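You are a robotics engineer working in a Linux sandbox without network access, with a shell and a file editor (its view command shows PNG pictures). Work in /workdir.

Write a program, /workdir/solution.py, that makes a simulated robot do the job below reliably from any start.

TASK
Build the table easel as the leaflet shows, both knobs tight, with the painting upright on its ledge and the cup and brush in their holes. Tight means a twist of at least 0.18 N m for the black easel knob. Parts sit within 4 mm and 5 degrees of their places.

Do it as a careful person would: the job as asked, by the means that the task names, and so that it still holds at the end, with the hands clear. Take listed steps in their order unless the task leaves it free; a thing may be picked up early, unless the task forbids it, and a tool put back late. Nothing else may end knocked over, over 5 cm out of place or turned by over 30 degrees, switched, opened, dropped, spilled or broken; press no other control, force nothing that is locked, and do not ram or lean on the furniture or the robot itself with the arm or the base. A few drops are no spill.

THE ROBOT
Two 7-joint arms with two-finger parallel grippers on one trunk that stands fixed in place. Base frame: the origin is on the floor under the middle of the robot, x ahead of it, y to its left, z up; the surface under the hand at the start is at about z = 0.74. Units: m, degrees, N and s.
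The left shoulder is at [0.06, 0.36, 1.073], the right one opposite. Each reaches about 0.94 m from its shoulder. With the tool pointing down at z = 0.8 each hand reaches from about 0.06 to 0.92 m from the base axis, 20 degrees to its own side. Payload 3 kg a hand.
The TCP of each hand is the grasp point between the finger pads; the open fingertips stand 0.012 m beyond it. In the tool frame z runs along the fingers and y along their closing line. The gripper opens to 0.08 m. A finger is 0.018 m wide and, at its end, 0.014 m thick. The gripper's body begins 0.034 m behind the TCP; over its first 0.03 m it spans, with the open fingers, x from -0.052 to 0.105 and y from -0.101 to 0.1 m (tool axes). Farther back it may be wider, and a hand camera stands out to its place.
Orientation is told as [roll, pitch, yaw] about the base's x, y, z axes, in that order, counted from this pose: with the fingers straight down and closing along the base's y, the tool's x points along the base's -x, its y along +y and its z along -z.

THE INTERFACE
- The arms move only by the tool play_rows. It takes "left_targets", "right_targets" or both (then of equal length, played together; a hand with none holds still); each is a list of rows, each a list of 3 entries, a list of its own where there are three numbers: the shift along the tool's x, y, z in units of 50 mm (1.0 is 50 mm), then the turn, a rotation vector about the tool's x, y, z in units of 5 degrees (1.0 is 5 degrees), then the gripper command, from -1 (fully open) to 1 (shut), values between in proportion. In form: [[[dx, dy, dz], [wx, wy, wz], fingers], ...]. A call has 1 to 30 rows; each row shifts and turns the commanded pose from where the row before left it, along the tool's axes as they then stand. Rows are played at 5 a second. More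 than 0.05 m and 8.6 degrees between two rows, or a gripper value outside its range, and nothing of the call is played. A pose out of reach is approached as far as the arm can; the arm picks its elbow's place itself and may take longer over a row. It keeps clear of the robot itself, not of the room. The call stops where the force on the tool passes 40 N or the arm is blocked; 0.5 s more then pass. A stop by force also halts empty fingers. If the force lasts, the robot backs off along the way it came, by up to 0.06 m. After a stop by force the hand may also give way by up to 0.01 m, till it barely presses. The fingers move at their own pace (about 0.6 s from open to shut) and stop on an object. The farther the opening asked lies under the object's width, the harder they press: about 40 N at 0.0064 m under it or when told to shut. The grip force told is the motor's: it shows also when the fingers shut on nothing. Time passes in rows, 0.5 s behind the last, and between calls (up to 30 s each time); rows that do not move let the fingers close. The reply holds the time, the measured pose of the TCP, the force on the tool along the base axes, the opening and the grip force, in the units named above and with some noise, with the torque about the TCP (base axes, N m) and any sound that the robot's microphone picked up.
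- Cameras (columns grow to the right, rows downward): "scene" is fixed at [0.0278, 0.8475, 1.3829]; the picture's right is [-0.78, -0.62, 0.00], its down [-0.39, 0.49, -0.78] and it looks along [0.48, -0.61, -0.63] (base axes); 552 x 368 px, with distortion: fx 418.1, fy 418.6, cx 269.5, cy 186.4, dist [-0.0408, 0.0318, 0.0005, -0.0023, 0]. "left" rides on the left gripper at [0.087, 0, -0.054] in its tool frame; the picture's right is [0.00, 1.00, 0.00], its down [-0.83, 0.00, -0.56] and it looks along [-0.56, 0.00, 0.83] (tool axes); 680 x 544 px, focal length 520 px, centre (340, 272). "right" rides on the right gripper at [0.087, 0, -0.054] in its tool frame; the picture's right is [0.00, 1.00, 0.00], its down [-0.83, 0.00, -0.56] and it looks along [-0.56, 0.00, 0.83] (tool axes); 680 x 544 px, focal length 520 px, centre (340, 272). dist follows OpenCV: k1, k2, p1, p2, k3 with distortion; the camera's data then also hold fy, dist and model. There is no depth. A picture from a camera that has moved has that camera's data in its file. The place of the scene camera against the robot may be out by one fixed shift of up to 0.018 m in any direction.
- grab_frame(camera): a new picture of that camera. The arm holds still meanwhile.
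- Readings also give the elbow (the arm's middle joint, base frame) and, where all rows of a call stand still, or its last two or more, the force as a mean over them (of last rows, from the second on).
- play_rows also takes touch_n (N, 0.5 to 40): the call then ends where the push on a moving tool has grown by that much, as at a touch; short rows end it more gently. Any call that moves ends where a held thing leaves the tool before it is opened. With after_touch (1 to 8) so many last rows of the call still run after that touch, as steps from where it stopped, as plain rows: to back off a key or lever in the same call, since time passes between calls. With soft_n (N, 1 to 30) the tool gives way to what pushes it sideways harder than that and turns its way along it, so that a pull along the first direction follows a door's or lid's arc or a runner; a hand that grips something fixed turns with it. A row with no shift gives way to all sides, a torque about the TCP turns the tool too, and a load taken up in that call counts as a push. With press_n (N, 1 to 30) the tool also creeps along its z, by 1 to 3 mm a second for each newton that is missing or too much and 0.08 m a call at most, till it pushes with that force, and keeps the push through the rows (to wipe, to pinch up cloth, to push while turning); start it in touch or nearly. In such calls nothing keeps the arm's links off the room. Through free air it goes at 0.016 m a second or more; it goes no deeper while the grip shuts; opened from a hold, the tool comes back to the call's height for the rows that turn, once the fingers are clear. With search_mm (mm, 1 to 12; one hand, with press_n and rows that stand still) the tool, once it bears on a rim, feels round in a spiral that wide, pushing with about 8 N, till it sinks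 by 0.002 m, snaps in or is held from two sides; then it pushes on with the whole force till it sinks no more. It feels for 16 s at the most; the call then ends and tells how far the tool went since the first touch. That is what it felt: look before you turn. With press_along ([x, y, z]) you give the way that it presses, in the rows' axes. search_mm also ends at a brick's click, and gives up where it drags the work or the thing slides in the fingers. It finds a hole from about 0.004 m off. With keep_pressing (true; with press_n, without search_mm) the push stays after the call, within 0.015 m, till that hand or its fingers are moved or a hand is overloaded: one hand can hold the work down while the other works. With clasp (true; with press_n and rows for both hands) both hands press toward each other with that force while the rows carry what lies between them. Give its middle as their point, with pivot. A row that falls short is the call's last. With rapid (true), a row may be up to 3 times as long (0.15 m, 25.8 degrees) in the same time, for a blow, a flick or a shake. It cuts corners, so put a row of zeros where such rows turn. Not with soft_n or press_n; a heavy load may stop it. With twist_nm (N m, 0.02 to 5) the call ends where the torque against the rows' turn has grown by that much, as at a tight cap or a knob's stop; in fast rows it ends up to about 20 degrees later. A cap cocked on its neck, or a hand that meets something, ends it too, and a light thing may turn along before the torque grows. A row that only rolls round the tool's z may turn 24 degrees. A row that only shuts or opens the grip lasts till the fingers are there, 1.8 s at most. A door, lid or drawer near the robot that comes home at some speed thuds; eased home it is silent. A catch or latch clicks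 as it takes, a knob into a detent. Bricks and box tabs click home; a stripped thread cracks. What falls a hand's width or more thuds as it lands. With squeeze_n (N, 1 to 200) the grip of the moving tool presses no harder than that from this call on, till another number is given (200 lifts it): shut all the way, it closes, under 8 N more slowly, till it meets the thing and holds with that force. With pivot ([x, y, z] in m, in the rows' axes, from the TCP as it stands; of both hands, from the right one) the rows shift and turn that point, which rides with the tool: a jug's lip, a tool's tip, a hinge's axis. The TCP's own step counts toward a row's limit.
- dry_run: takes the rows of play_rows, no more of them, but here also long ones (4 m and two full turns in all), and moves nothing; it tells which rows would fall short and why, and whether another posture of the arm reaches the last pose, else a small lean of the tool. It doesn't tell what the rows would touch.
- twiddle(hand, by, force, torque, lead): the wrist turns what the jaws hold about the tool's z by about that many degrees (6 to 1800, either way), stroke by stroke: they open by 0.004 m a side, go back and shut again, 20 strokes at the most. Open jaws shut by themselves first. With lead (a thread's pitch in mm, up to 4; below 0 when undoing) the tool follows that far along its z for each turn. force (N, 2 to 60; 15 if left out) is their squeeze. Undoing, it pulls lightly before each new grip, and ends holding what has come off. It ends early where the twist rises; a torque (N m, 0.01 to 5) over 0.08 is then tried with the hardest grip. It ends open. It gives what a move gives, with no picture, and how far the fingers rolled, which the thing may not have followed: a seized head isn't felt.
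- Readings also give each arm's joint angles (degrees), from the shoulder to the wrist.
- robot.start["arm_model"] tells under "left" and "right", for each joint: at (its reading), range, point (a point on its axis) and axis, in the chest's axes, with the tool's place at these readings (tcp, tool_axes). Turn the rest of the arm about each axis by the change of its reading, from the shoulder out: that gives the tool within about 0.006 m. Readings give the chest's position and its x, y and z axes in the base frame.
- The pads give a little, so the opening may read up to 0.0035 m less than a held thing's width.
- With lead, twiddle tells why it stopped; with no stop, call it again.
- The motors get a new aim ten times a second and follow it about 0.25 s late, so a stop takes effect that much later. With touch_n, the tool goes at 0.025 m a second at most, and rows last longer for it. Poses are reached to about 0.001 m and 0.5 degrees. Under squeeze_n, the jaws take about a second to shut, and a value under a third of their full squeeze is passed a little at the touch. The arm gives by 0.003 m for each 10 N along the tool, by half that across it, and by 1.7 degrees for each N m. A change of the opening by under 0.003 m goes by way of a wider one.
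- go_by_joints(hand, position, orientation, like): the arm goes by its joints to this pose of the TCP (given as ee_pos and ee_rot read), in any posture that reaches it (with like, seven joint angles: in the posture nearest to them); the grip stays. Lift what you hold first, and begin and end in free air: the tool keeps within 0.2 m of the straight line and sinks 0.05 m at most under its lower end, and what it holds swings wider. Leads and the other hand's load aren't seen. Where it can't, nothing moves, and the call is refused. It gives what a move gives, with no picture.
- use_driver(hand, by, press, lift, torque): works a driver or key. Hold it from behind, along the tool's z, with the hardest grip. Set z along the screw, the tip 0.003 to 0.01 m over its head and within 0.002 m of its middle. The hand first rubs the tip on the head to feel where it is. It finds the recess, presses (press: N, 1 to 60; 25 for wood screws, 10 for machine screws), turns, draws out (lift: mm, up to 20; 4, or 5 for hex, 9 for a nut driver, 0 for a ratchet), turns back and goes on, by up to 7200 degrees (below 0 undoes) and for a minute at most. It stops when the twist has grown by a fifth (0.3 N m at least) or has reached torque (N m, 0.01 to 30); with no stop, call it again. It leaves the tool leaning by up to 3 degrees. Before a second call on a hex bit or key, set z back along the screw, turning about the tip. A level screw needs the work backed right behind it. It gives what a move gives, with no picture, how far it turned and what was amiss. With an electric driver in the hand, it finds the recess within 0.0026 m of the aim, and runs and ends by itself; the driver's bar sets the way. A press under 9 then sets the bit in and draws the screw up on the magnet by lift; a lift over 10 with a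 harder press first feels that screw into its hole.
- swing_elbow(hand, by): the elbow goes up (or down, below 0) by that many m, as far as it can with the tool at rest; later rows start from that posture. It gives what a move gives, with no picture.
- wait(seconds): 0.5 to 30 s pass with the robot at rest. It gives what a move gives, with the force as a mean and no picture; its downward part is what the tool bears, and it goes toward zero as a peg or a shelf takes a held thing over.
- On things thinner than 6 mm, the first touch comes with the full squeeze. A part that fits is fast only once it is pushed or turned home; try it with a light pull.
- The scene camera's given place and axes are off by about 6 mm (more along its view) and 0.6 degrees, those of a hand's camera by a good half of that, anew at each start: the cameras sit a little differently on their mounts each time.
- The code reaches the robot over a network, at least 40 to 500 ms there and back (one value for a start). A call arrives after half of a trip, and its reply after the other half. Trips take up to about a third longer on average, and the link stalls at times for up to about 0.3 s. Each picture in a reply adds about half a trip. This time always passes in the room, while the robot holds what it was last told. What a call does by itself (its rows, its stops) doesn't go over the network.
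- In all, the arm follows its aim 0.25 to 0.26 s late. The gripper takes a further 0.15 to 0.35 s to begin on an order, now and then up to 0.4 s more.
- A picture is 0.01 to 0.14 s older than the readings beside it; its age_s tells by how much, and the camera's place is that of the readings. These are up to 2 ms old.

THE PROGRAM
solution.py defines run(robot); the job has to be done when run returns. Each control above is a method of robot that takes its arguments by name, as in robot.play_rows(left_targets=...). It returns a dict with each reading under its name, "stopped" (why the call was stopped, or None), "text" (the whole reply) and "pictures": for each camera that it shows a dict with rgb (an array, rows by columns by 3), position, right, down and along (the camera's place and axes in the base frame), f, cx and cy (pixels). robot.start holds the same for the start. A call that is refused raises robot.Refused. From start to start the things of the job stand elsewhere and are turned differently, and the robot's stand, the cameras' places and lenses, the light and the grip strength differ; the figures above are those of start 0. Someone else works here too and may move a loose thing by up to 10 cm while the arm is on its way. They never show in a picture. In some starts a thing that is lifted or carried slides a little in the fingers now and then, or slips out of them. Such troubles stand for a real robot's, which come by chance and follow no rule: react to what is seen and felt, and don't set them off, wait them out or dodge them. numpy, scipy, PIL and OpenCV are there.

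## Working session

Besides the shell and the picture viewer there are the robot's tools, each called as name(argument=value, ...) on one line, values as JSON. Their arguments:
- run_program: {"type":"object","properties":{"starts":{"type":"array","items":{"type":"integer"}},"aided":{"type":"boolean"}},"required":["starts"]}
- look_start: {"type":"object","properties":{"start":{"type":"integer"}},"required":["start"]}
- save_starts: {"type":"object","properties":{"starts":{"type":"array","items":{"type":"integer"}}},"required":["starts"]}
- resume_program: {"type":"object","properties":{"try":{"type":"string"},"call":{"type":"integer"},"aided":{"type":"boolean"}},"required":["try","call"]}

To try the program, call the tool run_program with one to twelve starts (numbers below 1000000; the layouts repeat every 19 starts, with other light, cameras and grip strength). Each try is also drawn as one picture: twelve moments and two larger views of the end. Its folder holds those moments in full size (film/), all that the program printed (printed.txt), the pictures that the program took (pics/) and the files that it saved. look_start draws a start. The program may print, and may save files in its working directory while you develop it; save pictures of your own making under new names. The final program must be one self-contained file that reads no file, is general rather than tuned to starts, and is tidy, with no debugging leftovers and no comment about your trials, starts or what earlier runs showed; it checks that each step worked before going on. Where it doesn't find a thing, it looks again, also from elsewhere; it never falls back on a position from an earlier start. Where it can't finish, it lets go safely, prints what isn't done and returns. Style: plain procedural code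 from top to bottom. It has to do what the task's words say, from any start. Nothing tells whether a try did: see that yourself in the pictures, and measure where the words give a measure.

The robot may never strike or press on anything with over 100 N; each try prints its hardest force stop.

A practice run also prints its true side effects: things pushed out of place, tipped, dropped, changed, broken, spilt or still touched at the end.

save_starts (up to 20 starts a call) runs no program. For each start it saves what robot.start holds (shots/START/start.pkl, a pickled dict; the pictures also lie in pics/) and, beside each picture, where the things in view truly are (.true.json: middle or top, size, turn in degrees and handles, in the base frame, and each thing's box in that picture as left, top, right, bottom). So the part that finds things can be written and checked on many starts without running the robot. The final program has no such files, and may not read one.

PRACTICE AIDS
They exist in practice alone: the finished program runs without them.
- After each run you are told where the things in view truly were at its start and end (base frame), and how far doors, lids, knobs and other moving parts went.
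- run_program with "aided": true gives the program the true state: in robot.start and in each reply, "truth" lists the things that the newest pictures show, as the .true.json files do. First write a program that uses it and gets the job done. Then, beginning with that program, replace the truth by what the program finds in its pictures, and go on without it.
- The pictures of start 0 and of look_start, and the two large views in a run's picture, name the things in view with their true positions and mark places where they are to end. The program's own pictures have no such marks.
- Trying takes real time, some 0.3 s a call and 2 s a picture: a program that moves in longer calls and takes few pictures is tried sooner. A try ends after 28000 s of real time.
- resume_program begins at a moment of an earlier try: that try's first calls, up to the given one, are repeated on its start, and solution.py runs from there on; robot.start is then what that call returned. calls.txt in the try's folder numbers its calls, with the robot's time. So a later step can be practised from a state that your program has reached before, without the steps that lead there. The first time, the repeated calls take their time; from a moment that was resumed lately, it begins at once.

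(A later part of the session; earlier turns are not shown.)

```bash
cd /workdir; cat src/80_work.py
```

```text
# ---------------------------------------------------------------- handling the parts

def note_grip(hand, name, pose, grip):
    """Notes that a hand has shut on a part at a pose; the pads set it straight between them."""
    held = inverse(tool(hand)) @ pose
    held = held if gap(held, inverse(grip["tool"]))[1] < 8 else inverse(grip["tool"])
    held = frame(rotation=align((held @ grip["tool"])[:3, 1], Y)) @ held
    state["held"][hand], state["bite"][hand] = (name, shifted(held, -Y * (held @ grip["tool"])[1, 3])), opening(hand)


def holds(hand, grip):
    return -3.5 * MM < opening(hand) - grip["width"] < 2.5 * MM


def pick(hand, name, grip, station):
    """Grips a part and lifts it; where the fingertips have to go near to the ground, they feel for it first."""
    _, planned, width, _ = station
    depths = np.arange(0, 10, 0.25) * MM
    room = finger_room(np.array([shifted(planned, -depth * Z) for depth in depths]), width, bodies_of(parts_now([name])))
    spare = depths[np.r_[room[:-1] < 0, True].argmax()]
    sink = np.clip(spare - MM, 0, grip["sink"])
    at = planned = shifted(planned, -sink * Z)
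    spare -= sink
    set_grip(hand, width)
    travel(hand, shifted(at, 0.04 * Z))
    settle(hand, shifted(at, 0.04 * Z), MM)
    views, others = [look(hand)], parts_now([name])
    pose, quality = refined(kind_of(name), state["poses"][name], views, spread_of(1.5, 1.5), others, True)
    print("    last look %.2f" % quality, (apply(pose, SHAPES[kind_of(name)]["middle"]) - apply(state["poses"][name], SHAPES[kind_of(name)]["middle"])) / MM)  #DBG
    expect(name, quality > 0.4 or shown(parts_named([name]), views, others) < 50)
    if nudge(hand, -0.034 * Z, 0.004, touch_n=5):
        nudge(hand, 0.05 * Z, 0.008)
        expect(name, False)
    if feel(hand, (at[2, 3] - tool(hand)[2, 3] - (spare < 6 * MM) * (spare + 3 * MM)) * Z, 3):
        at = shifted(at, np.clip(tool(hand)[2, 3] + max(spare * (spare < 6 * MM), MM) - at[2, 3], -3 * MM, 3 * MM) * Z)
    for rise in (0, 1.3 * MM, 2.6 * MM):
        settle(hand, shifted(at, rise * Z), 0.8 * MM)
        set_grip(hand, 0)
        print("    pick", name, "width %.1f" % (opening(hand) / MM), p6(inverse(at) @ tool(hand)), "dz %.1f" % ((at - planned)[2, 3] / MM), spare / MM, sink / MM)  #DBG
        if opening(hand) < grip["width"] + 2.5 * MM:
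            break
        set_grip(hand, width)
    if not holds(hand, grip):
        set_grip(hand, width)
        nudge(hand, 0.05 * Z, 0.008)
        expect(name, False)
    note_grip(hand, name, shifted(state["poses"].pop(name), (at - planned)[:3, 3]), grip)
    state["tried"].pop(name, None)
    nudge(hand, 0.04 * Z, 0.008)


def release(hand, name, width, out):
    """Lets the part, which is known by this name from now on, settle between the fingers; then opens them and draws back."""
    state["poses"][name] = tool(hand) @ state["held"].pop(hand)[1]
    set_grip(hand, min(width, opening(hand) + 4.5 * MM))
    set_grip(hand, width)
    nudge(hand, out, 0.01)


def put_down(hand, spot, station):
    name, grip = state["held"][hand]
    at = shifted(nearest_spin(name, spot, station[1] @ grip) @ inverse(grip), station[3] * Z)
    travel(hand, shifted(at, 0.02 * Z))
    settle(hand, shifted(at, 0.02 * Z), MM)
    nudge(hand, -0.014 * Z, 0.004, touch_n=3) or feel(hand, -(0.006 if station[3] else 0.012) * Z, 2, 0.6 * MM)
    print("    put_down", name, p6(inverse(at) @ tool(hand)))  #DBG
    release(hand, name, station[2], 0.05 * Z)
    state["poses"][name] = set_level(name, state["poses"][name])
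    state["poses"][name][2, 3] = spot[2, 3]


def set_aside(hand):
    """Lays the part in a hand down in a free spot."""
    name, grip = state["held"][hand][0], grip_now(hand)
    for attitude in attitudes_of(kind_of(name)):
        options = [(stations(kind_of(name), spot, [grip], bodies_of(parts_now([name])), Z, [0.024])[hand][0], spot) for spot in resting_spots(name, attitude, True)]
        station, spot = min(options, key=lambda option: option[0][0], default=((np.inf,), None))
        if np.isfinite(station[0]):
            return put_down(hand, spot, station)
    nudge(hand, (state["table"] - tool(hand)[2, 3]) * Z, 0.004, touch_n=3)
    release(hand, name, min(0.08, opening(hand) + 0.02), 0.05 * Z)
    state["missing"].add(name)


def hand_over(hand, goal):
    """Passes a slat that is held by its edges to the other hand, which takes it by its faces."""
    name, taker = state["held"][hand][0], other(hand)
    park(taker)
    set_grip(taker, 0.03)
    for giving, grip, side in meetings(hand, goal):
        if reach(hand, giving) and go(taker, drawn_back(load_pose(hand) @ side @ grip["tool"], 0.17), 8):
            break
    else:
        park(taker)
        set_aside(hand)
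        raise RuntimeError("the hands cannot meet")
    fit_load(hand, [look(taker), look(hand)])
    at = load_pose(hand) @ side @ grip["tool"]
    try:
        if not move(taker, drawn_back(at, 0.03), 0.005, touch_n=4):
            settle(taker, drawn_back(at, 0.03), MM)
            if not move(taker, at, 0.003, touch_n=3):
                set_grip(taker, 0)
        status("handed %s" % p6(grip["tool"]), taker)  #DBG
        if not holds(taker, grip):
            raise RuntimeError("the other hand missed the slat")
        note_grip(taker, name, load_pose(hand) @ side, grip)
        del state["held"][hand]
    finally:
        for empty in set(HANDS) - set(state["held"]):
            set_grip(empty, 0.055 if empty == hand else 0.03)
            move(empty, drawn_back(state["aim"][empty], 0.17), 0.015)
    park(hand)


def draw_out(name):
    """Draws a part that no grip reaches into the open, if there is a way."""
    _, hand, at, shift = min(drags(name), key=lambda drag: drag[0], default=[None] * 4)
    if hand:
        print("  drag", hand, p6(at), shift / MM, tz(kind_of(name)))  #DBG
        park(other(hand))
        set_grip(hand, 0)
        travel(hand, shifted(at, 0.03 * Z))
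        settle(hand, shifted(at, 0.03 * Z), MM)
        nudge(hand, -0.024 * Z, 0.004, touch_n=4) or feel(hand, -0.012 * Z, 3)
        state["missing"].add(name)
        state["poses"][name] = shifted(state["poses"][name], shift)
        press(hand, [shifted(state["aim"][hand], shift * max(0, row - 4) / 25) for row in range(30)], -Z, 4, soft_n=10)
        status("dragged %s" % (p6(tool(hand)) - p6(at))[:3], hand)  #DBG
        nudge(hand, 0.04 * Z, 0.008)


def push_base(hand, start, shift):
    """Slides the base with two open fingers, and looks where it has got to."""
    way = unit(shift)
    park(other(hand))
    set_grip(hand, 0.08)
    travel(hand, shifted(start, 0.04 * Z - 0.008 * way))
    settle(hand, shifted(start, 0.04 * Z - 0.008 * way), MM)
    landed = nudge(hand, -0.04 * Z, 0.004, touch_n=5)
    if not landed:
        nudge(hand, shift + 0.008 * way, 0.004, touch_n=28)
        status("pushed", hand)  #DBG
        shift = way * max(0, way @ (tool(hand) - start)[:3, 3])
        state["poses"].update({name: shifted(state["poses"][name], shift) for name in easel_names()})
        nudge(hand, -0.006 * way, 0.003)
    nudge(hand, 0.05 * Z, 0.01)
    expect("base", not landed)
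    look_over_easel()


def nearest_spin(name, pose, now):
    """Of the poses that are the same for a symmetric part, the one nearest to another."""
    count = SPINS.get(kind_of(name), 1)
    angle = yaw_of(pose[:3, :3].T @ now[:3, 0])
    return pose @ frame(rotation=turn(Z, angle if count > 2 else 180 * round(angle / 180) * (count - 1)))


def guide_moves(goal):
    """For each upright that guides a part, the move from its place on the base to where it stands."""
    return [state["poses"][guide] @ inverse(PLACES[guide]["pose"]) for guide in PLACES[goal]["on"]] or [state["poses"]["base"]]


def gate_of(goal):
    """The pose at which a part enters its place, as its guides stand, and the way in."""
    place, moves = PLACES[goal], guide_moves(goal)
    gate = shifted(place["pose"], -place["way"] * place["entry"])
    if len(moves) == 1:
        return moves[0] @ gate, moves[0][:3, :3] @ place["way"]
    ends = [apply(move @ gate, end) for move, end in zip(moves, ENDS)]
    return frame(np.mean(ends, axis=0), turn(Z, yaw_of(ends[1] - ends[0]))), -Z


def mouths_of(goal):
    """The poses from which a part enters. One that spans both uprights goes in aslant, one end after the other;
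    the first end then draws its upright along."""
    (gate, way), moves = gate_of(goal), guide_moves(goal)
    if len(moves) == 1:
        return [gate]
    aslant, nominal = gate @ frame(rotation=turn(Y, -2.4)), shifted(PLACES[goal]["pose"], PLACES[goal]["entry"] * Z)
    shifts = [apply(move @ nominal, end) - apply(aslant, end) for move, end in zip(moves, ENDS)]
    return [shifted(aslant, shift - (kind_of(goal) == "slat") * gate[:3, 0] * (gate[:3, 0] @ shift)) for shift in shifts]


def hold_at(hand, goal, pose, within=0.45 * MM):
    """Brings the part in a hand to a pose close by, minding most the end that goes in first."""
    grip = state["held"][hand][1]
    settle(hand, nearest_spin(goal, pose, load_pose(hand)) @ inverse(grip), within, apply(grip, lead_points(goal)))


def bring(hand, goal, station):
    """Carries the part to just before its place, with a look from above the easel, and measures how it sits in the hand.
    Returns the station, which is another if the part has slid in the fingers."""
    grip, (gate, way) = state["held"][hand][1], gate_of(goal)
    hover = shifted(nearest_spin(goal, gate, station[1] @ grip), state["poses"]["base"][:3, :3] @ PLACES[goal]["hover"])
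    top = max(apply(pose, SHAPES[kind]["corners"])[:, 2].max() for kind, pose in parts_named(easel_names()))
    rise = top + 0.025 - apply(hover, SHAPES[kind_of(goal)]["corners"])[:, 2].min()
    if go(hand, shifted(hover, max(rise, 0.01) * Z) @ inverse(grip)):
        watchful_look(hand)
    travel(hand, hover @ inverse(grip))
    (measure_knob if kind_of(goal) == "knob" else measure_load)(hand, goal)
    park(other(hand))
    distance, angle = gap(inverse(grip), inverse(state["held"][hand][1]))
    if distance > (3.5 if kind_of(goal) == "knob" else 5) * MM or angle > 5:
        station = end_stations(goal, [grip_now(hand)])[hand][0]
        if kind_of(goal) == "knob" or not np.isfinite(station[0]):
            set_aside(hand)
            raise RuntimeError(f"the {kind_of(goal)} has slid in the fingers")
        travel(hand, nearest_spin(goal, hover, load_pose(hand)) @ inverse(state["held"][hand][1]))
    state["placing"] = goal
    return station


KNOB_TWIST, PITCH, STROKE, KNOB_STROKES = 0.35, 1.2 * MM, 270, 7
HEXAGON = circle(1, 6)[[0, 3, 1, 4, 2, 5]]
HOPS = np.vstack([(0, 0), 1.2 * HEXAGON[:, ::-1], 2.2 * HEXAGON, 4.2 * HEXAGON[:2], 3.3 * HEXAGON[:, ::-1]]) * MM
# The ways (degrees, in the base's axes) in which a part may lean to find its hole, and how far (mm) it starts from the hole's edge.
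LEANS = {"upright": (list(itertools.product((7, -7), repeat=2)), 5), "brace": ([(8, 6), (-8, 6)], 3.5),
         "brush": (circle(10, 8), 3), "cup": (circle(6, 8), 4)}


def depth_of(hand, goal):
    gate, way = gate_of(goal)
    return (load_pose(hand)[:3, 3] - gate[:3, 3]) @ way


def draw_together(hand, goal, mouth):
    """The ledge's weight spreads the uprights: the rail, on one stud, pushes them along until they resist.
    Returns the pose at which its other hole is then over the other stud."""
    along = state["poses"]["base"][:3, 0]
    hold_at(hand, goal, shifted(mouth, 2 * MM * Z), 0.8 * MM)
    feel(hand, 0.013 * along, 2)
    status("drawn", hand)  #DBG
    return shifted(mouth, along * ((load_pose(hand) - mouth)[:3, 3] @ along - 2.5 * MM))


def push_home(hand, goal):
    """Pushes a part on with a yielding hand, harder each time; tells whether it has reached its place."""
    for force in (5, 5, 8, 11):
        before = depth_of(hand, goal)
        press(hand, [state["aim"][hand]] * 10, gate_of(goal)[1], force, soft_n=2)
        status("pushed %d" % force, hand)  #DBG
        left = PLACES[goal]["entry"] - depth_of(hand, goal)
        if left < MM or depth_of(hand, goal) < before + MM and not 3.5 * MM < left < PLACES[goal]["entry"] - (8 if kind_of(goal) == "peg" else 4) * MM:
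            break
    return left < 3.5 * MM


def lean_in(hand, goal):
    """Leans the part, slides its lowest corner into the corner of the hole and stands it up; tells whether it went home."""
    (leans, inset), base, grip = LEANS[kind_of(goal)], state["poses"]["base"][:3, :3], state["held"][hand][1]
    gate, lead, options = nearest_spin(goal, gate_of(goal)[0], load_pose(hand)), lead_points(goal), []
    for lean in [base @ (*lean, 0) for lean in leans]:
        corner = lead[(apply(gate, lead) @ lean).argmax()]
        about, slide = frame(apply(gate, corner)), unit(lean) * inset * MM
        start = shifted(about @ frame(rotation=turn(np.cross(Z, lean), 1)) @ inverse(about) @ gate, 2 * MM * Z - slide) @ inverse(grip)
        room = room_along(hand, [shifted(start, by) for by in (0 * Z, 2 * slide - 0.008 * Z)], loaded=False).min()
        options.append((room - 0.002 * tilt_cost(start), start, corner, slide))
    options.sort(key=lambda option: -option[0])
    print("    leans", *["%.1f" % (option[0] / MM) for option in options])  #DBG
    for wider, (_, start, corner, slide) in zip((1, 1.35, 1.7), [option for k, option in enumerate(options) if k == 0 or option[0] > 0] * 3):
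        start, slide = shifted(start, slide - wider * slide), wider * slide
        move(hand, shifted(start, 0.005 * Z + slide / 2), 0.01, 3)
        settle(hand, start, 0.8 * MM, apply(grip, corner[None]))
        feel(hand, -0.008 * Z, 1.5)
        status("touch", hand)  #DBG
        press(hand, line(hand, state["aim"][hand], shifted(state["aim"][hand], 2 * slide), 0.8 * MM), -Z, 2)
        upright = shifted(gate, apply(load_pose(hand), corner) - apply(gate, corner)) @ inverse(grip)
        press(hand, line(hand, state["aim"][hand], upright, 2 * MM, 1.5), -Z, 2, soft_n=2)
        status("stood", hand)  #DBG
        if push_home(hand, goal):
            return True
        nudge(hand, Z * (depth_of(hand, goal) + 0.008), 3 * MM)
    return False


def hop_in(hand, goal):
    """Feels the part into its place, with small hops where it lands on the rim; tells whether it went in."""
    way, inside = gate_of(goal)[1], (7.5 if kind_of(goal) == "peg" else 3) * MM
    across = state["poses"]["base"][:3, :3] @ align(-Z, PLACES[goal]["way"])[:, :2]
    for end, mouth in enumerate(mouths_of(goal)):
        if end and kind_of(goal) == "rail":
            mouth = draw_together(hand, goal, mouth)
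        for hop in HOPS:
            hold_at(hand, goal, shifted(mouth, across @ hop - way * 2 * MM))
            feel(hand, way * (inside + 4.5 * MM), 1.5)
            if kind_of(goal) == "peg" and 4.5 * MM < depth_of(hand, goal) < inside:
                feel(hand, way * 5 * MM, 3)
            status("hop %s" % (hop / MM), hand)  #DBG
            if (load_pose(hand) - mouth)[:3, 3] @ way > inside:
                break
            nudge(hand, -way * 2.5 * MM, 2 * MM)
        else:
            return False
    return True


def slide_home(hand, goal, short):
    """Slides the entered part on, to its place or to short of it, from where it drops; tells whether it got there."""
    gate, way = gate_of(goal)
    left = lambda: PLACES[goal]["entry"] - depth_of(hand, goal)
    if kind_of(goal) == "rail":
        gate = shifted(state["poses"]["base"] @ PLACES[goal]["pose"], -way * PLACES[goal]["entry"])
    for _ in range(3):
        if len(PLACES[goal]["on"]) == 2:
            hold_at(hand, goal, shifted(gate, way * depth_of(hand, goal)), 0.8 * MM)
        if left() > short + 6 * MM:
            nudge(hand, way * (left() - short - 4 * MM), 2.5 * MM, touch_n=4)
            status("slide", hand)  #DBG
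        elif not feel(hand, way * (left() - short + 3 * MM * (short == 0)), 4) or left() < short + 2.5 * MM:
            break
    status("home", hand)  #DBG
    return left() < short + (12 if PLACES[goal]["drop"] else 2.5) * MM and kind_of(goal) != "peg" or short == 0 and push_home(hand, goal)


def press_peg(goal):
    """Pushes a peg home with shut fingertips, since the ledge works it outward when the easel rocks; tells whether it felt home."""
    seat, way = seat_of(goal, state["poses"][goal]), gate_of(goal)[1]
    found = stations("peg", seat, PEG_PUSHES, bodies_of(parts_now([goal])), -way, [0], 0.02)
    options = sorted(((cost, at, hand) for hand in HANDS for cost, at, _, _ in found[hand] if np.isfinite(cost)), key=lambda option: option[0])
    for cost, at, hand in options[:5]:
        print("    press_peg", goal, hand, "%.1f" % cost)  #DBG
        park(other(hand))
        set_grip(hand, 0)
        if reach(hand, shifted(at, -0.022 * way)):
            break
    else:
        return False
    settle(hand, shifted(at, -0.022 * way), MM)
    left = lambda: (at - tool(hand))[:3, 3] @ way
    for force in (3, 5):
        felt = feel(hand, way * (left() + 6 * MM), force)
        status("peg left %.1f" % (left() / MM), hand)  #DBG
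        if left() < 1.5 * MM:
            break
    home = felt and -5 * MM < left() < 3 * MM
    nudge(hand, -way * (0.015 - left()), 0.005)
    true_state(goal)  #DBG
    if home:
        state["poses"][goal] = seat
    return home


def weight_on(hand):
    return -call("wait", seconds=1.0)[hand + "_mean force"][2]


def catch_thread(hand, goal):
    """Sets the knob on its stud and turns it a little; tells whether a light pull shows that the thread has caught."""
    gate, free = gate_of(goal)[0], weight_on(hand)
    for hop in HOPS[:13]:
        hold_at(hand, goal, shifted(gate, 1.3 * tool(hand)[:3, :2] @ hop[::-1] + 3 * MM * Z), 0.6 * MM)
        feel(hand, -7 * MM * Z, 2)
        status("stud %s" % (hop / MM), hand)  #DBG
        press(hand, [spun(hand, -angle) for angle in range(0, 105, 8)], -Z, 3, soft_n=1.5)
        status("turned", hand)  #DBG
        nudge(hand, 3.5 * MM * Z, MM)
        if weight_on(hand) > free + 0.7:
            feel(hand, -5 * MM * Z, 3)
            return True
        nudge(hand, 2 * MM * Z, MM)
        move(hand, spun(hand, 104))
    nudge(hand, 0.008 * Z)
    return False


def rolled(hand, degrees):
    """Poses that roll the tool about its own axis."""
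    count = int(abs(degrees) / 23) + 1
    return [state["aim"][hand] @ frame(rotation=turn(Z, degrees * (k + 1) / count)) for k in range(count)]


def run_down(hand):
    """Runs the caught knob down most of its thread, in long strokes with a light grip."""
    sense = np.sign(arm_chain(hand, joints(hand)[None])[1][0, 6] @ tool(hand)[:3, 2])
    for _ in range(KNOB_STROKES):
        back = rolled(hand, sense * (EASY_POSTURE[6] - joints(hand)[6]) - STROKE / 2)
        if set_grip(hand, 0.036, back + [shifted(back[-1], -PITCH * STROKE / 360 * Z)]) or set_grip(hand, 0.0245, rolled(hand, STROKE)):
            raise RuntimeError("the hand was stopped while it turned the knob")
        status("stroke %s %s" % (joints(hand)[6], tz("knob")), hand)  #DBG
    set_grip(hand, 0.036, rolled(hand, -STROKE / 2))


def tighten(hand, goal):
    """Turns the knob on until a new grip no longer moves it before the twist has risen."""
    for _ in range(8):
        reply = call("twiddle", hand=hand, by=1800, lead=PITCH / MM, torque=KNOB_TWIST, force=40)
        state["aim"][hand] = tool(hand)
        status("twiddle %s %s" % (reply["fingers rolled"], reply["stopped"]), hand)  #DBG
        if "torque asked for" in (reply["stopped"] or "") and abs(reply["fingers rolled"]) < 20:
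            state["tight"].add(goal)
            break
    set_grip(hand, 0.045)
    nudge(hand, 0.03 * Z, 0.01)
    state["poses"][goal] = guide_moves(goal)[0] @ PLACES[goal]["pose"]
    if goal not in state["tight"]:
        raise RuntimeError("the knob does not get tight")


def fit_knob(hand, goal, station):
    bring(hand, goal, station)
    if not catch_thread(hand, goal):
        raise RuntimeError("the knob does not catch on its stud")
    centre = load_pose(hand)[:3, 3]
    release(hand, goal, 0.042, 0 * Z)
    settle(hand, posed(centre + 0.016 * Z, spin_and_lean(tool(hand))[0]), MM)
    checkpoint("caught")  #DBG
    run_down(hand)
    tighten(hand, goal)


def tighten_again(hand, goal):
    """Goes back to a knob that is on its stud, and turns it tight."""
    above = [posed(state["poses"][goal][:3, 3] + 0.046 * Z, spin) for spin in range(0, 360, 30)]
    above = above[arm_room(hand, np.array(above), bodies_of(parts_now()), spine_parked(other(hand)), 0.1).argmax()]
    park(other(hand))
    set_grip(hand, 0.042)
    travel(hand, above)
    settle(hand, above, MM)
    nudge(hand, -0.03 * Z, 0.004, touch_n=3)
    tighten(hand, goal)


def fit_part(hand, goal, station):
    station, way = bring(hand, goal, station), gate_of(goal)[1]
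    if not (lean_in(hand, goal) if kind_of(goal) in LEANS else hop_in(hand, goal) and slide_home(hand, goal, station[3])):
        nudge(hand, -way * max(0, depth_of(hand, goal) + 0.01), 3 * MM)
        raise RuntimeError(f"the {kind_of(goal)} does not go in")
    release(hand, goal, station[2], -way * (depth_of(hand, goal) + 0.012))
    state["poses"][goal] = state["poses"][goal] @ PLACES[goal]["tips"]


def seat_of(goal, near):
    """Where a part belongs as the easel stands, turned like a pose near it."""
    moves, place = guide_moves(goal), PLACES[goal]
    return nearest_spin(goal, (moves[0] if len(moves) == 1 else state["poses"]["base"]) @ place["pose"] @ place["tips"], near)


def misfit(goal, pose):
    """How far (m) and by what angle (degrees) a pose is off a part's seat."""
    seat, middle = seat_of(goal, pose), SHAPES[kind_of(goal)]["middle"]
    return np.linalg.norm(apply(pose, middle) - apply(seat, middle)), gap(pose, seat)[1]


def check_seat(hand, goal):
    """Looks whether a part sits in its place, in doubt with both hands' cameras; if not, it counts as loose again."""
    kind, way, seat = kind_of(goal), gate_of(goal)[1], seat_of(goal, state["poses"][goal])
    short = (seat - state["poses"][goal])[:3, 3] @ way
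    starts = [seat, shifted(state["poses"][goal], way * short)] + [shifted(state["poses"][goal], way * part) for part in np.arange(0, short - 0.003, 0.006)]
    state["poses"][goal], views, quality = starts[1], [], 0.0
    spread = spread_of([1.5, 1.5, 0.5], 0.5) if kind == "knob" else spread_of(1.5, 1.5)
    for eye in (hand, other(hand)):
        park(other(eye))
        fresh = easel_views(eye, goal, goal, seat, 0.8 * MM)
        anchor(fresh, apply(seat, lead_points(goal)).mean(0), goal)
        views += fresh
        if views:
            fits = [(fit([(kind, start)], views, start, spread, parts_now([goal]), play=True), start) for start in starts]
            (move, quality), start = max(fits, key=lambda found: found[0][1] + 0.1 * (misfit(goal, found[0][0] @ found[1])[0] < 5 * MM))
            state["poses"][goal] = move @ start
            distance, angle = misfit(goal, move @ start)
            note_fit(views)  #DBG
            true_state(goal)  #DBG
            print("    seat %.1f mm %.1f deg" % (distance / MM, angle), *["%.2f" % found[0][1] for found in fits], p6(inverse(seat) @ move @ start))  #DBG
            if quality > 0.5 and distance < 5 * MM and angle < 6:
                break
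    else:
        if views and not (kind == "peg" and press_peg(goal)):
            state["poses"][goal + " astray"] = state["poses"].pop(goal)
            expect(goal + " astray", quality > 0.7)
            raise RuntimeError(f"the {kind} does not sit in its place")
    state["poses"][goal][2, 3] = seat[2, 3]
```

```bash
cd /workdir; cat src/40_motion.py; cat src/20_kit.py
```

```text
# ---------------------------------------------------------------- moving

def call(name, **arguments):
    """Gives the robot an order, and notices when a held part has left the fingers."""
    reply = getattr(state["robot"], name)(**arguments)
    state["read"].update(reply)
    note_call(name, arguments, reply)  #DBG
    for hand, (part, _) in list(state["held"].items()):
        gone = hand + "_targets" in arguments and "left the tool" in (reply["stopped"] or "")
        if state["grip"][hand] == 1 and (gone or opening(hand) < 0.6 * state["bite"][hand]):
            state["aim"].update({moved: tool(moved) for moved in HANDS if reply.get("stopped") and moved + "_targets" in arguments})
            if state["placing"]:
                state["poses"][state["placing"]] = load_pose(hand)
            else:
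                state["poses"][part] = shifted(load_pose(hand), -Z)
                state["missing"].add(part)
            del state["held"][hand]
            raise RuntimeError(f"the {kind_of(part)} slipped out of the fingers")
    return reply


def tool(hand):
    return tool_pose(state["read"], hand)


def load_pose(hand):
    return tool(hand) @ state["held"][hand][1]


def opening(hand):
    return state["read"][hand + "_grip_width"]


def joints(hand):
    return np.array(state["read"][hand + "_joint angles"], float)


def posed(position, spin=0.0, lean=(0, 0, 0)):
    """A tool pose: fingers down, spun about the vertical, then leaned by a rotation vector (degrees)."""
    return frame(position, turn(lean, 1) @ turn(Z, spin) @ DOWN)


def spin_and_lean(pose):
    lean = align(-Z, pose[:3, 2])
    return yaw_of(lean.T @ -pose[:3, 0]), np.degrees(Rotation.from_matrix(lean).as_rotvec())


def line(hand, start, end, step=0.048, angle=8.2):
    """Poses from start (left out) to end; the tool spins the way round that the wrist allows."""
    (spin0, lean0), (spin1, lean1) = spin_and_lean(start), spin_and_lean(end)
    spin = wrist_roll(hand, end)[0] - wrist_roll(hand, start)[0]
    spin = wrap(spin1 - spin0) if abs(spin) > 340 else spin
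    shift = end[:3, 3] - start[:3, 3]
    at = lambda t: posed(start[:3, 3] + t * shift, spin0 + t * spin, lean0 + t * (lean1 - lean0))
    rate = max(100 * gap(at(t), at(t + 0.01))[1] for t in (0, 0.5, 0.99))
    count = int(np.ceil(max(np.linalg.norm(shift) / step, rate / angle, 1e-6)))
    return [at(t) for t in np.arange(1, count + 1) / count]


def rows_to(hand, poses):
    rows = []
    for before, after in zip([state["aim"][hand]] + poses, poses):
        step = inverse(before) @ after
        rows.append([(step[:3, 3] / 0.05).tolist(), (np.degrees(turn_between(np.eye(4), step)) / 5).tolist(), state["grip"][hand]])
    return rows


def play(hand, poses, **options):
    """Plays a list of poses; returns why the arm stopped early, or None."""
    for first in range(0, len(poses), 30):
        part = poses[first:first + 30]
        reply = call("play_rows", **{hand + "_targets": rows_to(hand, part)}, **options)
        if reply["stopped"]:
            state["aim"][hand] = aim_after_stop(hand, [state["aim"][hand]] + part, reply["stopped"])
            return reply["stopped"]
        if "out of reach" in reply["text"] and (gap(tool(hand), part[-1])[0] > 0.005 or gap(tool(hand), part[-1])[1] > 2):
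            state["aim"][hand] = tool(hand)
            raise RuntimeError(f"the {hand} arm fell short")
        state["aim"][hand] = part[-1]
    return None


def aim_after_stop(hand, poses, reason):
    if "on the row's line" not in reason:
        return tool(hand)
    nearest = min(poses, key=lambda pose: gap(pose, tool(hand))[0])
    way = unit(poses[-1][:3, 3] - poses[0][:3, 3])
    return shifted(nearest, way * (way @ (tool(hand)[:3, 3] - nearest[:3, 3])))


def move(hand, end, step=0.048, angle=8.2, **options):
    return play(hand, line(hand, state["aim"][hand], end, step, angle), **options)


def routes(hand, end):
    """Clear ways to a pose, each a list of poses: up, across and down, with a step aside at either end if need be.
    A load is carried as low as may be."""
    start = state["aim"][hand]
    lowest, pinch = max(start[2, 3], end[2, 3]), min(0, room_along(hand, [start])[0] - MM)
    asides = [0.09 * turn(Z, angle)[0] + 0.01 * Z for angle in (90, -90, 0, 180, 45, -45, 135, -135)]
    rises, narrow = [0, 0.03, 0.07, 0.12, 0.18, 0.25, 0.33, *-np.arange(0.06, abs(start - end)[2, 3], 0.06)], []
    for first, last in [(0, 0)] + [pair for aside in asides for pair in ((aside, 0), (0, aside))]:
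        feet, best = [shifted(start, first), shifted(end, last)], (0, None)
        for rise in sorted(rises) if hand in state["held"] else rises:
            corners = [start, feet[0], *[shifted(foot, Z * max(0, lowest + rise - foot[2, 3])) for foot in feet], feet[1], end]
            legs = [(a, b) for a, b in zip(corners, corners[1:]) if max(gap(a, b)) > 1e-5] or [(start, end)]
            poses = np.array([pose for a, b in legs for pose in line(hand, a, b, 0.02, 8)])
            from_ends = np.min([np.linalg.norm(poses[:, :3, 3] - pose[:3, 3], axis=1) for pose in (start, end)], axis=0)
            room = room_along(hand, poses) - pinch * (from_ends < 0.05)
            room = (room + np.where(room > 0, 0.01 * np.clip(1 - from_ends / 0.15, 0, 1), 0)).min()
            if room > best[0]:
                best = room, [pose for a, b in legs for pose in line(hand, a, b)]
            if room > 0.01:
                yield best[1]
                break
        else:
            if best[0] > 0:
                narrow.append(best)
    yield from (way for _, way in sorted(narrow, key=lambda option: -option[0]))


def in_reach(hand, poses):
    some = poses[::-len(poses) // 30][::-1]
    reply = state["robot"].dry_run(**{hand + "_targets": rows_to(hand, some)})
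    note_dry(hand, reply)  #DBG
    return "fall short" not in reply["text"]


def raise_elbow(hand):
    """The elbow sags as the hand goes about; where the forearm has room, this takes it back up."""
    angles = np.array([joints(hand), postures(hand, tool(hand)[None])[0][0]])
    sag = np.diff(arm_chain(hand, angles)[0][:, 3, 2])[0]
    if sag > 0.008 and link_room(hand, angles, bodies_of(parts_now()) + arm_bodies(other(hand)), 0.05)[0].min() > 0.03:
        call("swing_elbow", hand=hand, by=float(sag))
        print("    swing %.0f -> %.0f" % (sag / MM, (arm_chain(hand, np.array([angles[1], joints(hand)]))[0][:, 3, 2] @ (1, -1)) / MM), p6(inverse(state["aim"][hand]) @ tool(hand)))  #DBG


def go(hand, end, tries=3):
    """Goes to a pose by a clear way that the arm can follow; tells whether there was one."""
    distance, angle = gap(tool(hand), state["aim"][hand])
    if distance > 5 * MM or angle > 2:
        print("    RESYNC", hand, distance, angle)  #DBG
        state["aim"][hand] = tool(hand)
    raise_elbow(hand)
    for way in itertools.islice(routes(hand, end), tries):
        if in_reach(hand, way):
            if play(hand, way) or np.linalg.norm(state["read"][hand + "_wrist_force"]) > 12:
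                raise RuntimeError(f"the {hand} hand was stopped on its way")
            return True
    return False


def reach(hand, end):
    """Goes to a pose, if need be by way of the hand's parking place and with the other hand out of the way; tells whether it could."""
    if go(hand, end, 8):
        return True
    checkpoint("detour", hand=hand, end=end)  #DBG
    if other(hand) not in state["held"]:
        park(other(hand))
    if go(hand, end, 4):
        return True
    park(hand)
    return go(hand, end, 17)


def travel(hand, end):
    if not reach(hand, end):
        checkpoint("no way", hand=hand, end=end)  #DBG
        raise RuntimeError(f"there is no clear way for the {hand} hand")


def park(hand):
    """Takes a hand out of the other's way, and its arm back to the posture that the plans count on."""
    spot = parked(hand)
    if gap(spot, state["aim"][hand])[0] > 0.01 and not go(hand, spot, 17):
        checkpoint("no way", hand=hand, end=spot)  #DBG
        raise RuntimeError(f"there is no clear way back for the {hand} hand")
    if np.abs(joints(hand) - state["home"][hand]).max() > 15:
        call("go_by_joints", hand=hand, position=spot[:3, 3].tolist(), orientation=[0.0, 0.0, 0.0], like=state["home"][hand].tolist())
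        state["aim"][hand] = spot


def settle(hand, goal, within, points=np.zeros((1, 3))):
    """Brings some points that ride with the tool to where a goal pose has them; a single move misses by a millimetre or two."""
    for _ in range(5):
        now, aim = tool(hand), state["aim"][hand]
        misses, twist = apply(goal, points) - apply(now, points), turn_between(now, goal)
        miss, askew = misses.mean(0), np.linalg.norm(twist) > np.radians(0.8)
        if np.linalg.norm(misses, axis=1).max() < within and not askew:
            return
        gain = 1.0 if np.linalg.norm(miss) > 3 * MM or np.linalg.norm(twist) > np.radians(1.5) else 0.6
        twist *= askew or np.linalg.norm(misses - miss, axis=1).max() > 0.7 * within
        pivot = frame(apply(aim, points).mean(0))
        move(hand, pivot @ small_move(gain * np.r_[miss, twist]) @ inverse(pivot) @ aim, 0.006, 2)


def feel(hand, by, force, step=0.7 * MM):
    """Moves slowly until the push has grown by force; tells whether it has."""
    return nudge(hand, by, step, touch_n=force) is not None


def press(hand, poses, way, force, **options):
    """Plays poses while the tool keeps pushing along a way."""
    along = state["aim"][hand][:3, :3].T @ way
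    call("play_rows", **{hand + "_targets": rows_to(hand, poses)}, press_n=force, press_along=along.tolist(), **options)
    state["aim"][hand] = tool(hand)


def nudge(hand, by, step=0.02, **options):
    return move(hand, shifted(state["aim"][hand], by), step, **options)


def spun(hand, degrees):
    """The hand's aim, turned about the vertical through its load."""
    about = frame(load_pose(hand)[:3, 3])
    return about @ frame(rotation=turn(Z, degrees)) @ inverse(about) @ state["aim"][hand]


def set_grip(hand, width, then=()):
    state["grip"][hand] = float(np.clip(1 - width / 0.04, -1, 1))
    return play(hand, [state["aim"][hand], *then])


def look(hand):
    picture = call("grab_frame", camera=hand)["pictures"][hand]
    view = blank_view(hand, given_pose(picture) @ inverse(state["bracket"][hand]), opening(hand), arm_bodies(other(hand)))
    view["rgb"] = np.asarray(picture["rgb"], np.uint8)
    view["light"] = light_of(view["rgb"])
    keep_view(view)  #DBG
    return view


def eye_pose(hand, target, distance, heading, tilt, roll=0.0):
    """The tool pose whose camera looks at a point, tilted from straight down toward a heading and rolled about its view."""
    bracket = state["bracket"][hand]
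    rotation = turn(Z, heading) @ turn(Y, np.degrees(np.arccos(bracket[2, 2])) - tilt) @ DOWN @ turn(bracket[:3, 2], roll)
    return frame(target - rotation @ (bracket[:3, 3] + distance * bracket[:3, 2]), rotation)


def start_up(robot):
    state.update(robot=robot, read=dict(robot.start), mount={hand: np.eye(4) for hand in HANDS}, grip={hand: -1.0 for hand in HANDS})
    state.update(poses={}, held={}, bite={}, missing=set(), tried={}, tight=set(), placing=None)
    state.update(margin=4 * MM, table=0.74, lens=robot.start["pictures"])
    state["aim"] = {hand: tool(hand) for hand in HANDS}
    state["bracket"] = {hand: inverse(tool(hand)) @ given_pose(robot.start["pictures"][hand]) for hand in HANDS}

    chest = frame(robot.start["chest position"], np.array(robot.start["chest axes"]).T)
    state["arm"] = {}
    for hand in HANDS:
        model = robot.start["arm_model"][hand]
        axes = Rotation.from_matrix(np.array(model["tool_axes"]).T).as_matrix()
        state["arm"][hand] = {"at": np.array(model["at"]), "range": np.array(model["range"]), "point": apply(chest, model["point"]),
                              "axis": unit(np.array(model["axis"]) @ chest[:3, :3].T), "tool": chest @ frame(model["tcp"], axes)}
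    state["home"] = {hand: postures(hand, parked(hand)[None])[0][0] for hand in HANDS}

# ---------------------------------------------------------------- the kit
# Axes of every part as it sits in the easel: x to the right, y to the back, z up.

def tray(width, depth, holders):
    """An open tray; holders are (x, y, width, depth, height)."""
    x, y = width / 2, depth / 2
    rims = [box(-x, x, -y, 4 - y, 0, 10), box(-x, x, y - 4, y, 0, 10), box(-x, 4 - x, -y, y, 0, 10), box(x - 4, x, -y, y, 0, 10)]
    blocks = [box(u - w / 2, u + w / 2, v - d / 2, v + d / 2, 6, 6 + h) for u, v, w, d, h in holders]
    return shape([box(-x, x, -y, y, 0, 6)] + rims + blocks, spacing=5)


SHAPES = {
    "small_tray": tray(290, 330, [(x, y, 16, 16, 12) for x in (-85, -5) for y in (-5, 40, 85)] + [(x, 135, 14, 14, 20) for x in (-77, -13)]
                       + [(x, 20, 19, 38, 11) for x in (70, 115)] + [(100, 125, 17, 17, 20)] + [(x, -61, 14, 19, 3) for x in (-96, 6)]),
    "long_tray": tray(290, 280, [(0, y, 240, 8, 6) for y in (-55, 55)]),
    "leaflet": shape([box(-218, 218, 0, 30, -1, 0, sharp=False), prism([(0, 0), (200, 0), (165, 300)], 0, -218, 218)], spacing=8),
    "base": shape([box(-118, 118, -88, 88, 0, 26)],
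                  lines=[edge for x in (-85, 85) for edge in rectangle(x, 22, 26, 20.8, 24.8) + rectangle(x, 57, 26, 11, 31)],
                  rings=[((-95, -62, 26), Z, 4.35), ((80, -58, 26), Z, 20.8)], spacing=4),
    "upright": shape([box(-10, 4, -12, 12, 0, 198), box(4, 10, -12, 12, 0, 73), box(4, 10, -12, -3.65, 73, 198),
                      box(4, 10, 3.65, 12, 73, 198), cylinder(2.6, 198, 217, -2)],
                     rings=[((x, 0, 56), X, 3.4) for x in (-10, 10)], rods=[(199, 215, 2.6, 2.6, -2)], spacing=2.5),
    "brace": shape([prism([(0, 0), (45, 0), (45, 8), (11, 33), (0, 33)], 0, -5, 5), box(-5, 5, 7.5, 37.5, -14, 0)], spacing=1.5),
    "peg": shape([cylinder(7, -22, 0), cylinder(3, 0, 20)], rings=[((0, 0, -22), Z, 6.5), ((0, 0, 0), Z, 6.8), ((0, 0, 20), Z, 2.2)],
                 rods=[(-20, -1, 7, 7, 0), (1, 18.5, 3, 3, 0)]),
    "ledge": shape([box(-112, 112, -46, -13, 0, 13), box(-74, 74, -13, 13, 0, 13), box(-112, -96, -13, 13, 0, 13),
                    box(96, 112, -13, 13, 0, 13), box(-112, 112, 13, 21, 0, 34), box(-112, 112, -46, -40, 13, 21)], spacing=3),
    "slat": shape([box(-80, 80, -3, 3, 0, 39)], spacing=2.5),
    "rail": shape([box(-104, 104, -14, 14, 0, 12)], rings=[((x, 0, z), Z, 4) for x in (-87, 87) for z in (0, 12)], spacing=2.5),
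    "stud": shape([cylinder(2.6, 198, 217, -2)], rings=[((-2, 0, 217), Z, 2)], rods=[(199, 216, 2.6, 2.6, -2)] * 2),
    "knob": shape([cylinder(13.5, 3.3, 14), cylinder(8.5, 0, 3.3)], rods=[(4, 12.5, 13.7, 13.7, 0), (0.3, 3, 8.5, 8.5, 0)],
                  rings=[((0, 0, z), Z, r) for z, r in ((14, 12.9), (14, 3), (3.3, 13.4), (0, 8.5), (0, 3))]),
    "painting": shape([box(-52.5, 52.5, -2, 2, 0, 150)], spacing=2.5),
    "cup": shape([cylinder(20, 0, 34)], rings=[((0, 0, 0), Z, 20), ((0, 0, 34), Z, 20), ((0, 0, 34), Z, 17)], rods=[(1, 33, 20, 20, 0)]),
    "brush": shape([cylinder(4, 0, 105.5), solid([(*point, z) for point in circle(4, 12) for z in (105.5, 137)] + [(0, 0, 154)])],
                   rings=[((0, 0, z), Z, r) for z, r in ((0, 3), (105.5, 4), (128.5, 4))], rods=[(1, 136, 4, 4, 0), (139, 152, 3.8, 0.8, 0)]),
}


PAINTING_HOLDER = frame_mm(-45, 135, 6)
HOLES = [(-85, 22, 17), (85, 22, 17), (-85, 57, 17), (85, 57, 17), (-95, -62, 6), (80, -58, 23)]
MORTISE = 20
FOOT = 26 - MORTISE
PEG_LEVEL = FOOT + 56
SHELF = PEG_LEVEL + 7 + 13
TOP = FOOT + 198
ENDS = np.array([(-87, 0, 0), (87, 0, 0)]) * MM


def place(pose, entry, on=(), way=-Z, drop=0, hover=None, tips=0):
    """A part's place on the base: its pose, how far before that it enters, the uprights that guide it, which way
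    it goes in, how far it may slide by itself, where it waits first, and how far it tips forward when let go."""
    return {"pose": pose, "entry": entry * MM, "on": ["upright " + side for side in on], "way": way, "drop": drop * MM,
            "hover": (-12 * way if hover is None else np.array(hover)) * MM, "tips": frame(rotation=turn(X, tips))}


# The leaflet's steps, in their order.
PLACES = {
    "upright left": place(frame_mm(-85, 22, FOOT), MORTISE),
    "upright right": place(frame_mm(85, 22, FOOT, turn(Z, 180)), MORTISE),
    "brace left": place(frame_mm(-85, 34.5, 26), 14, hover=(0, 5, 10)),
    "brace right": place(frame_mm(85, 34.5, 26), 14, hover=(0, 5, 10)),
    "peg left": place(frame_mm(-95, 22, PEG_LEVEL, turn(Y, 90)), 20, ["left"], X),
    "peg right": place(frame_mm(95, 22, PEG_LEVEL, turn(Y, -90)), 20, ["right"], -X),
    "ledge placed": place(frame_mm(0, 22, SHELF - 13), TOP - SHELF + 13, HANDS, drop=42, hover=(0, 0, 31), tips=3),
    "slat low": place(frame_mm(0, 22, SHELF), TOP - SHELF, HANDS, drop=42),
    "slat middle": place(frame_mm(0, 22, SHELF + 39), TOP - SHELF - 39, HANDS, drop=54),
    "slat high": place(frame_mm(0, 22, SHELF + 78), TOP - SHELF - 78, HANDS, drop=12),
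    "rail placed": place(frame_mm(0, 22, TOP), 19, HANDS),
    "knob left": place(frame_mm(-87, 22, TOP + 12), 7, ["left"], hover=(0, 0, 18)),
    "knob right": place(frame_mm(87, 22, TOP + 12), 7, ["right"], hover=(0, 0, 18)),
    "painting placed": place(frame_mm(0, -14, SHELF - 2, turn(X, -4)), 11, way=unit(np.array([0, -2, -3])), hover=(0, 0, 12), tips=-5),
    "brush placed": place(frame_mm(-95, -62, 6), 20),
    "cup placed": place(frame_mm(80, -58, 16), 10),
}
```

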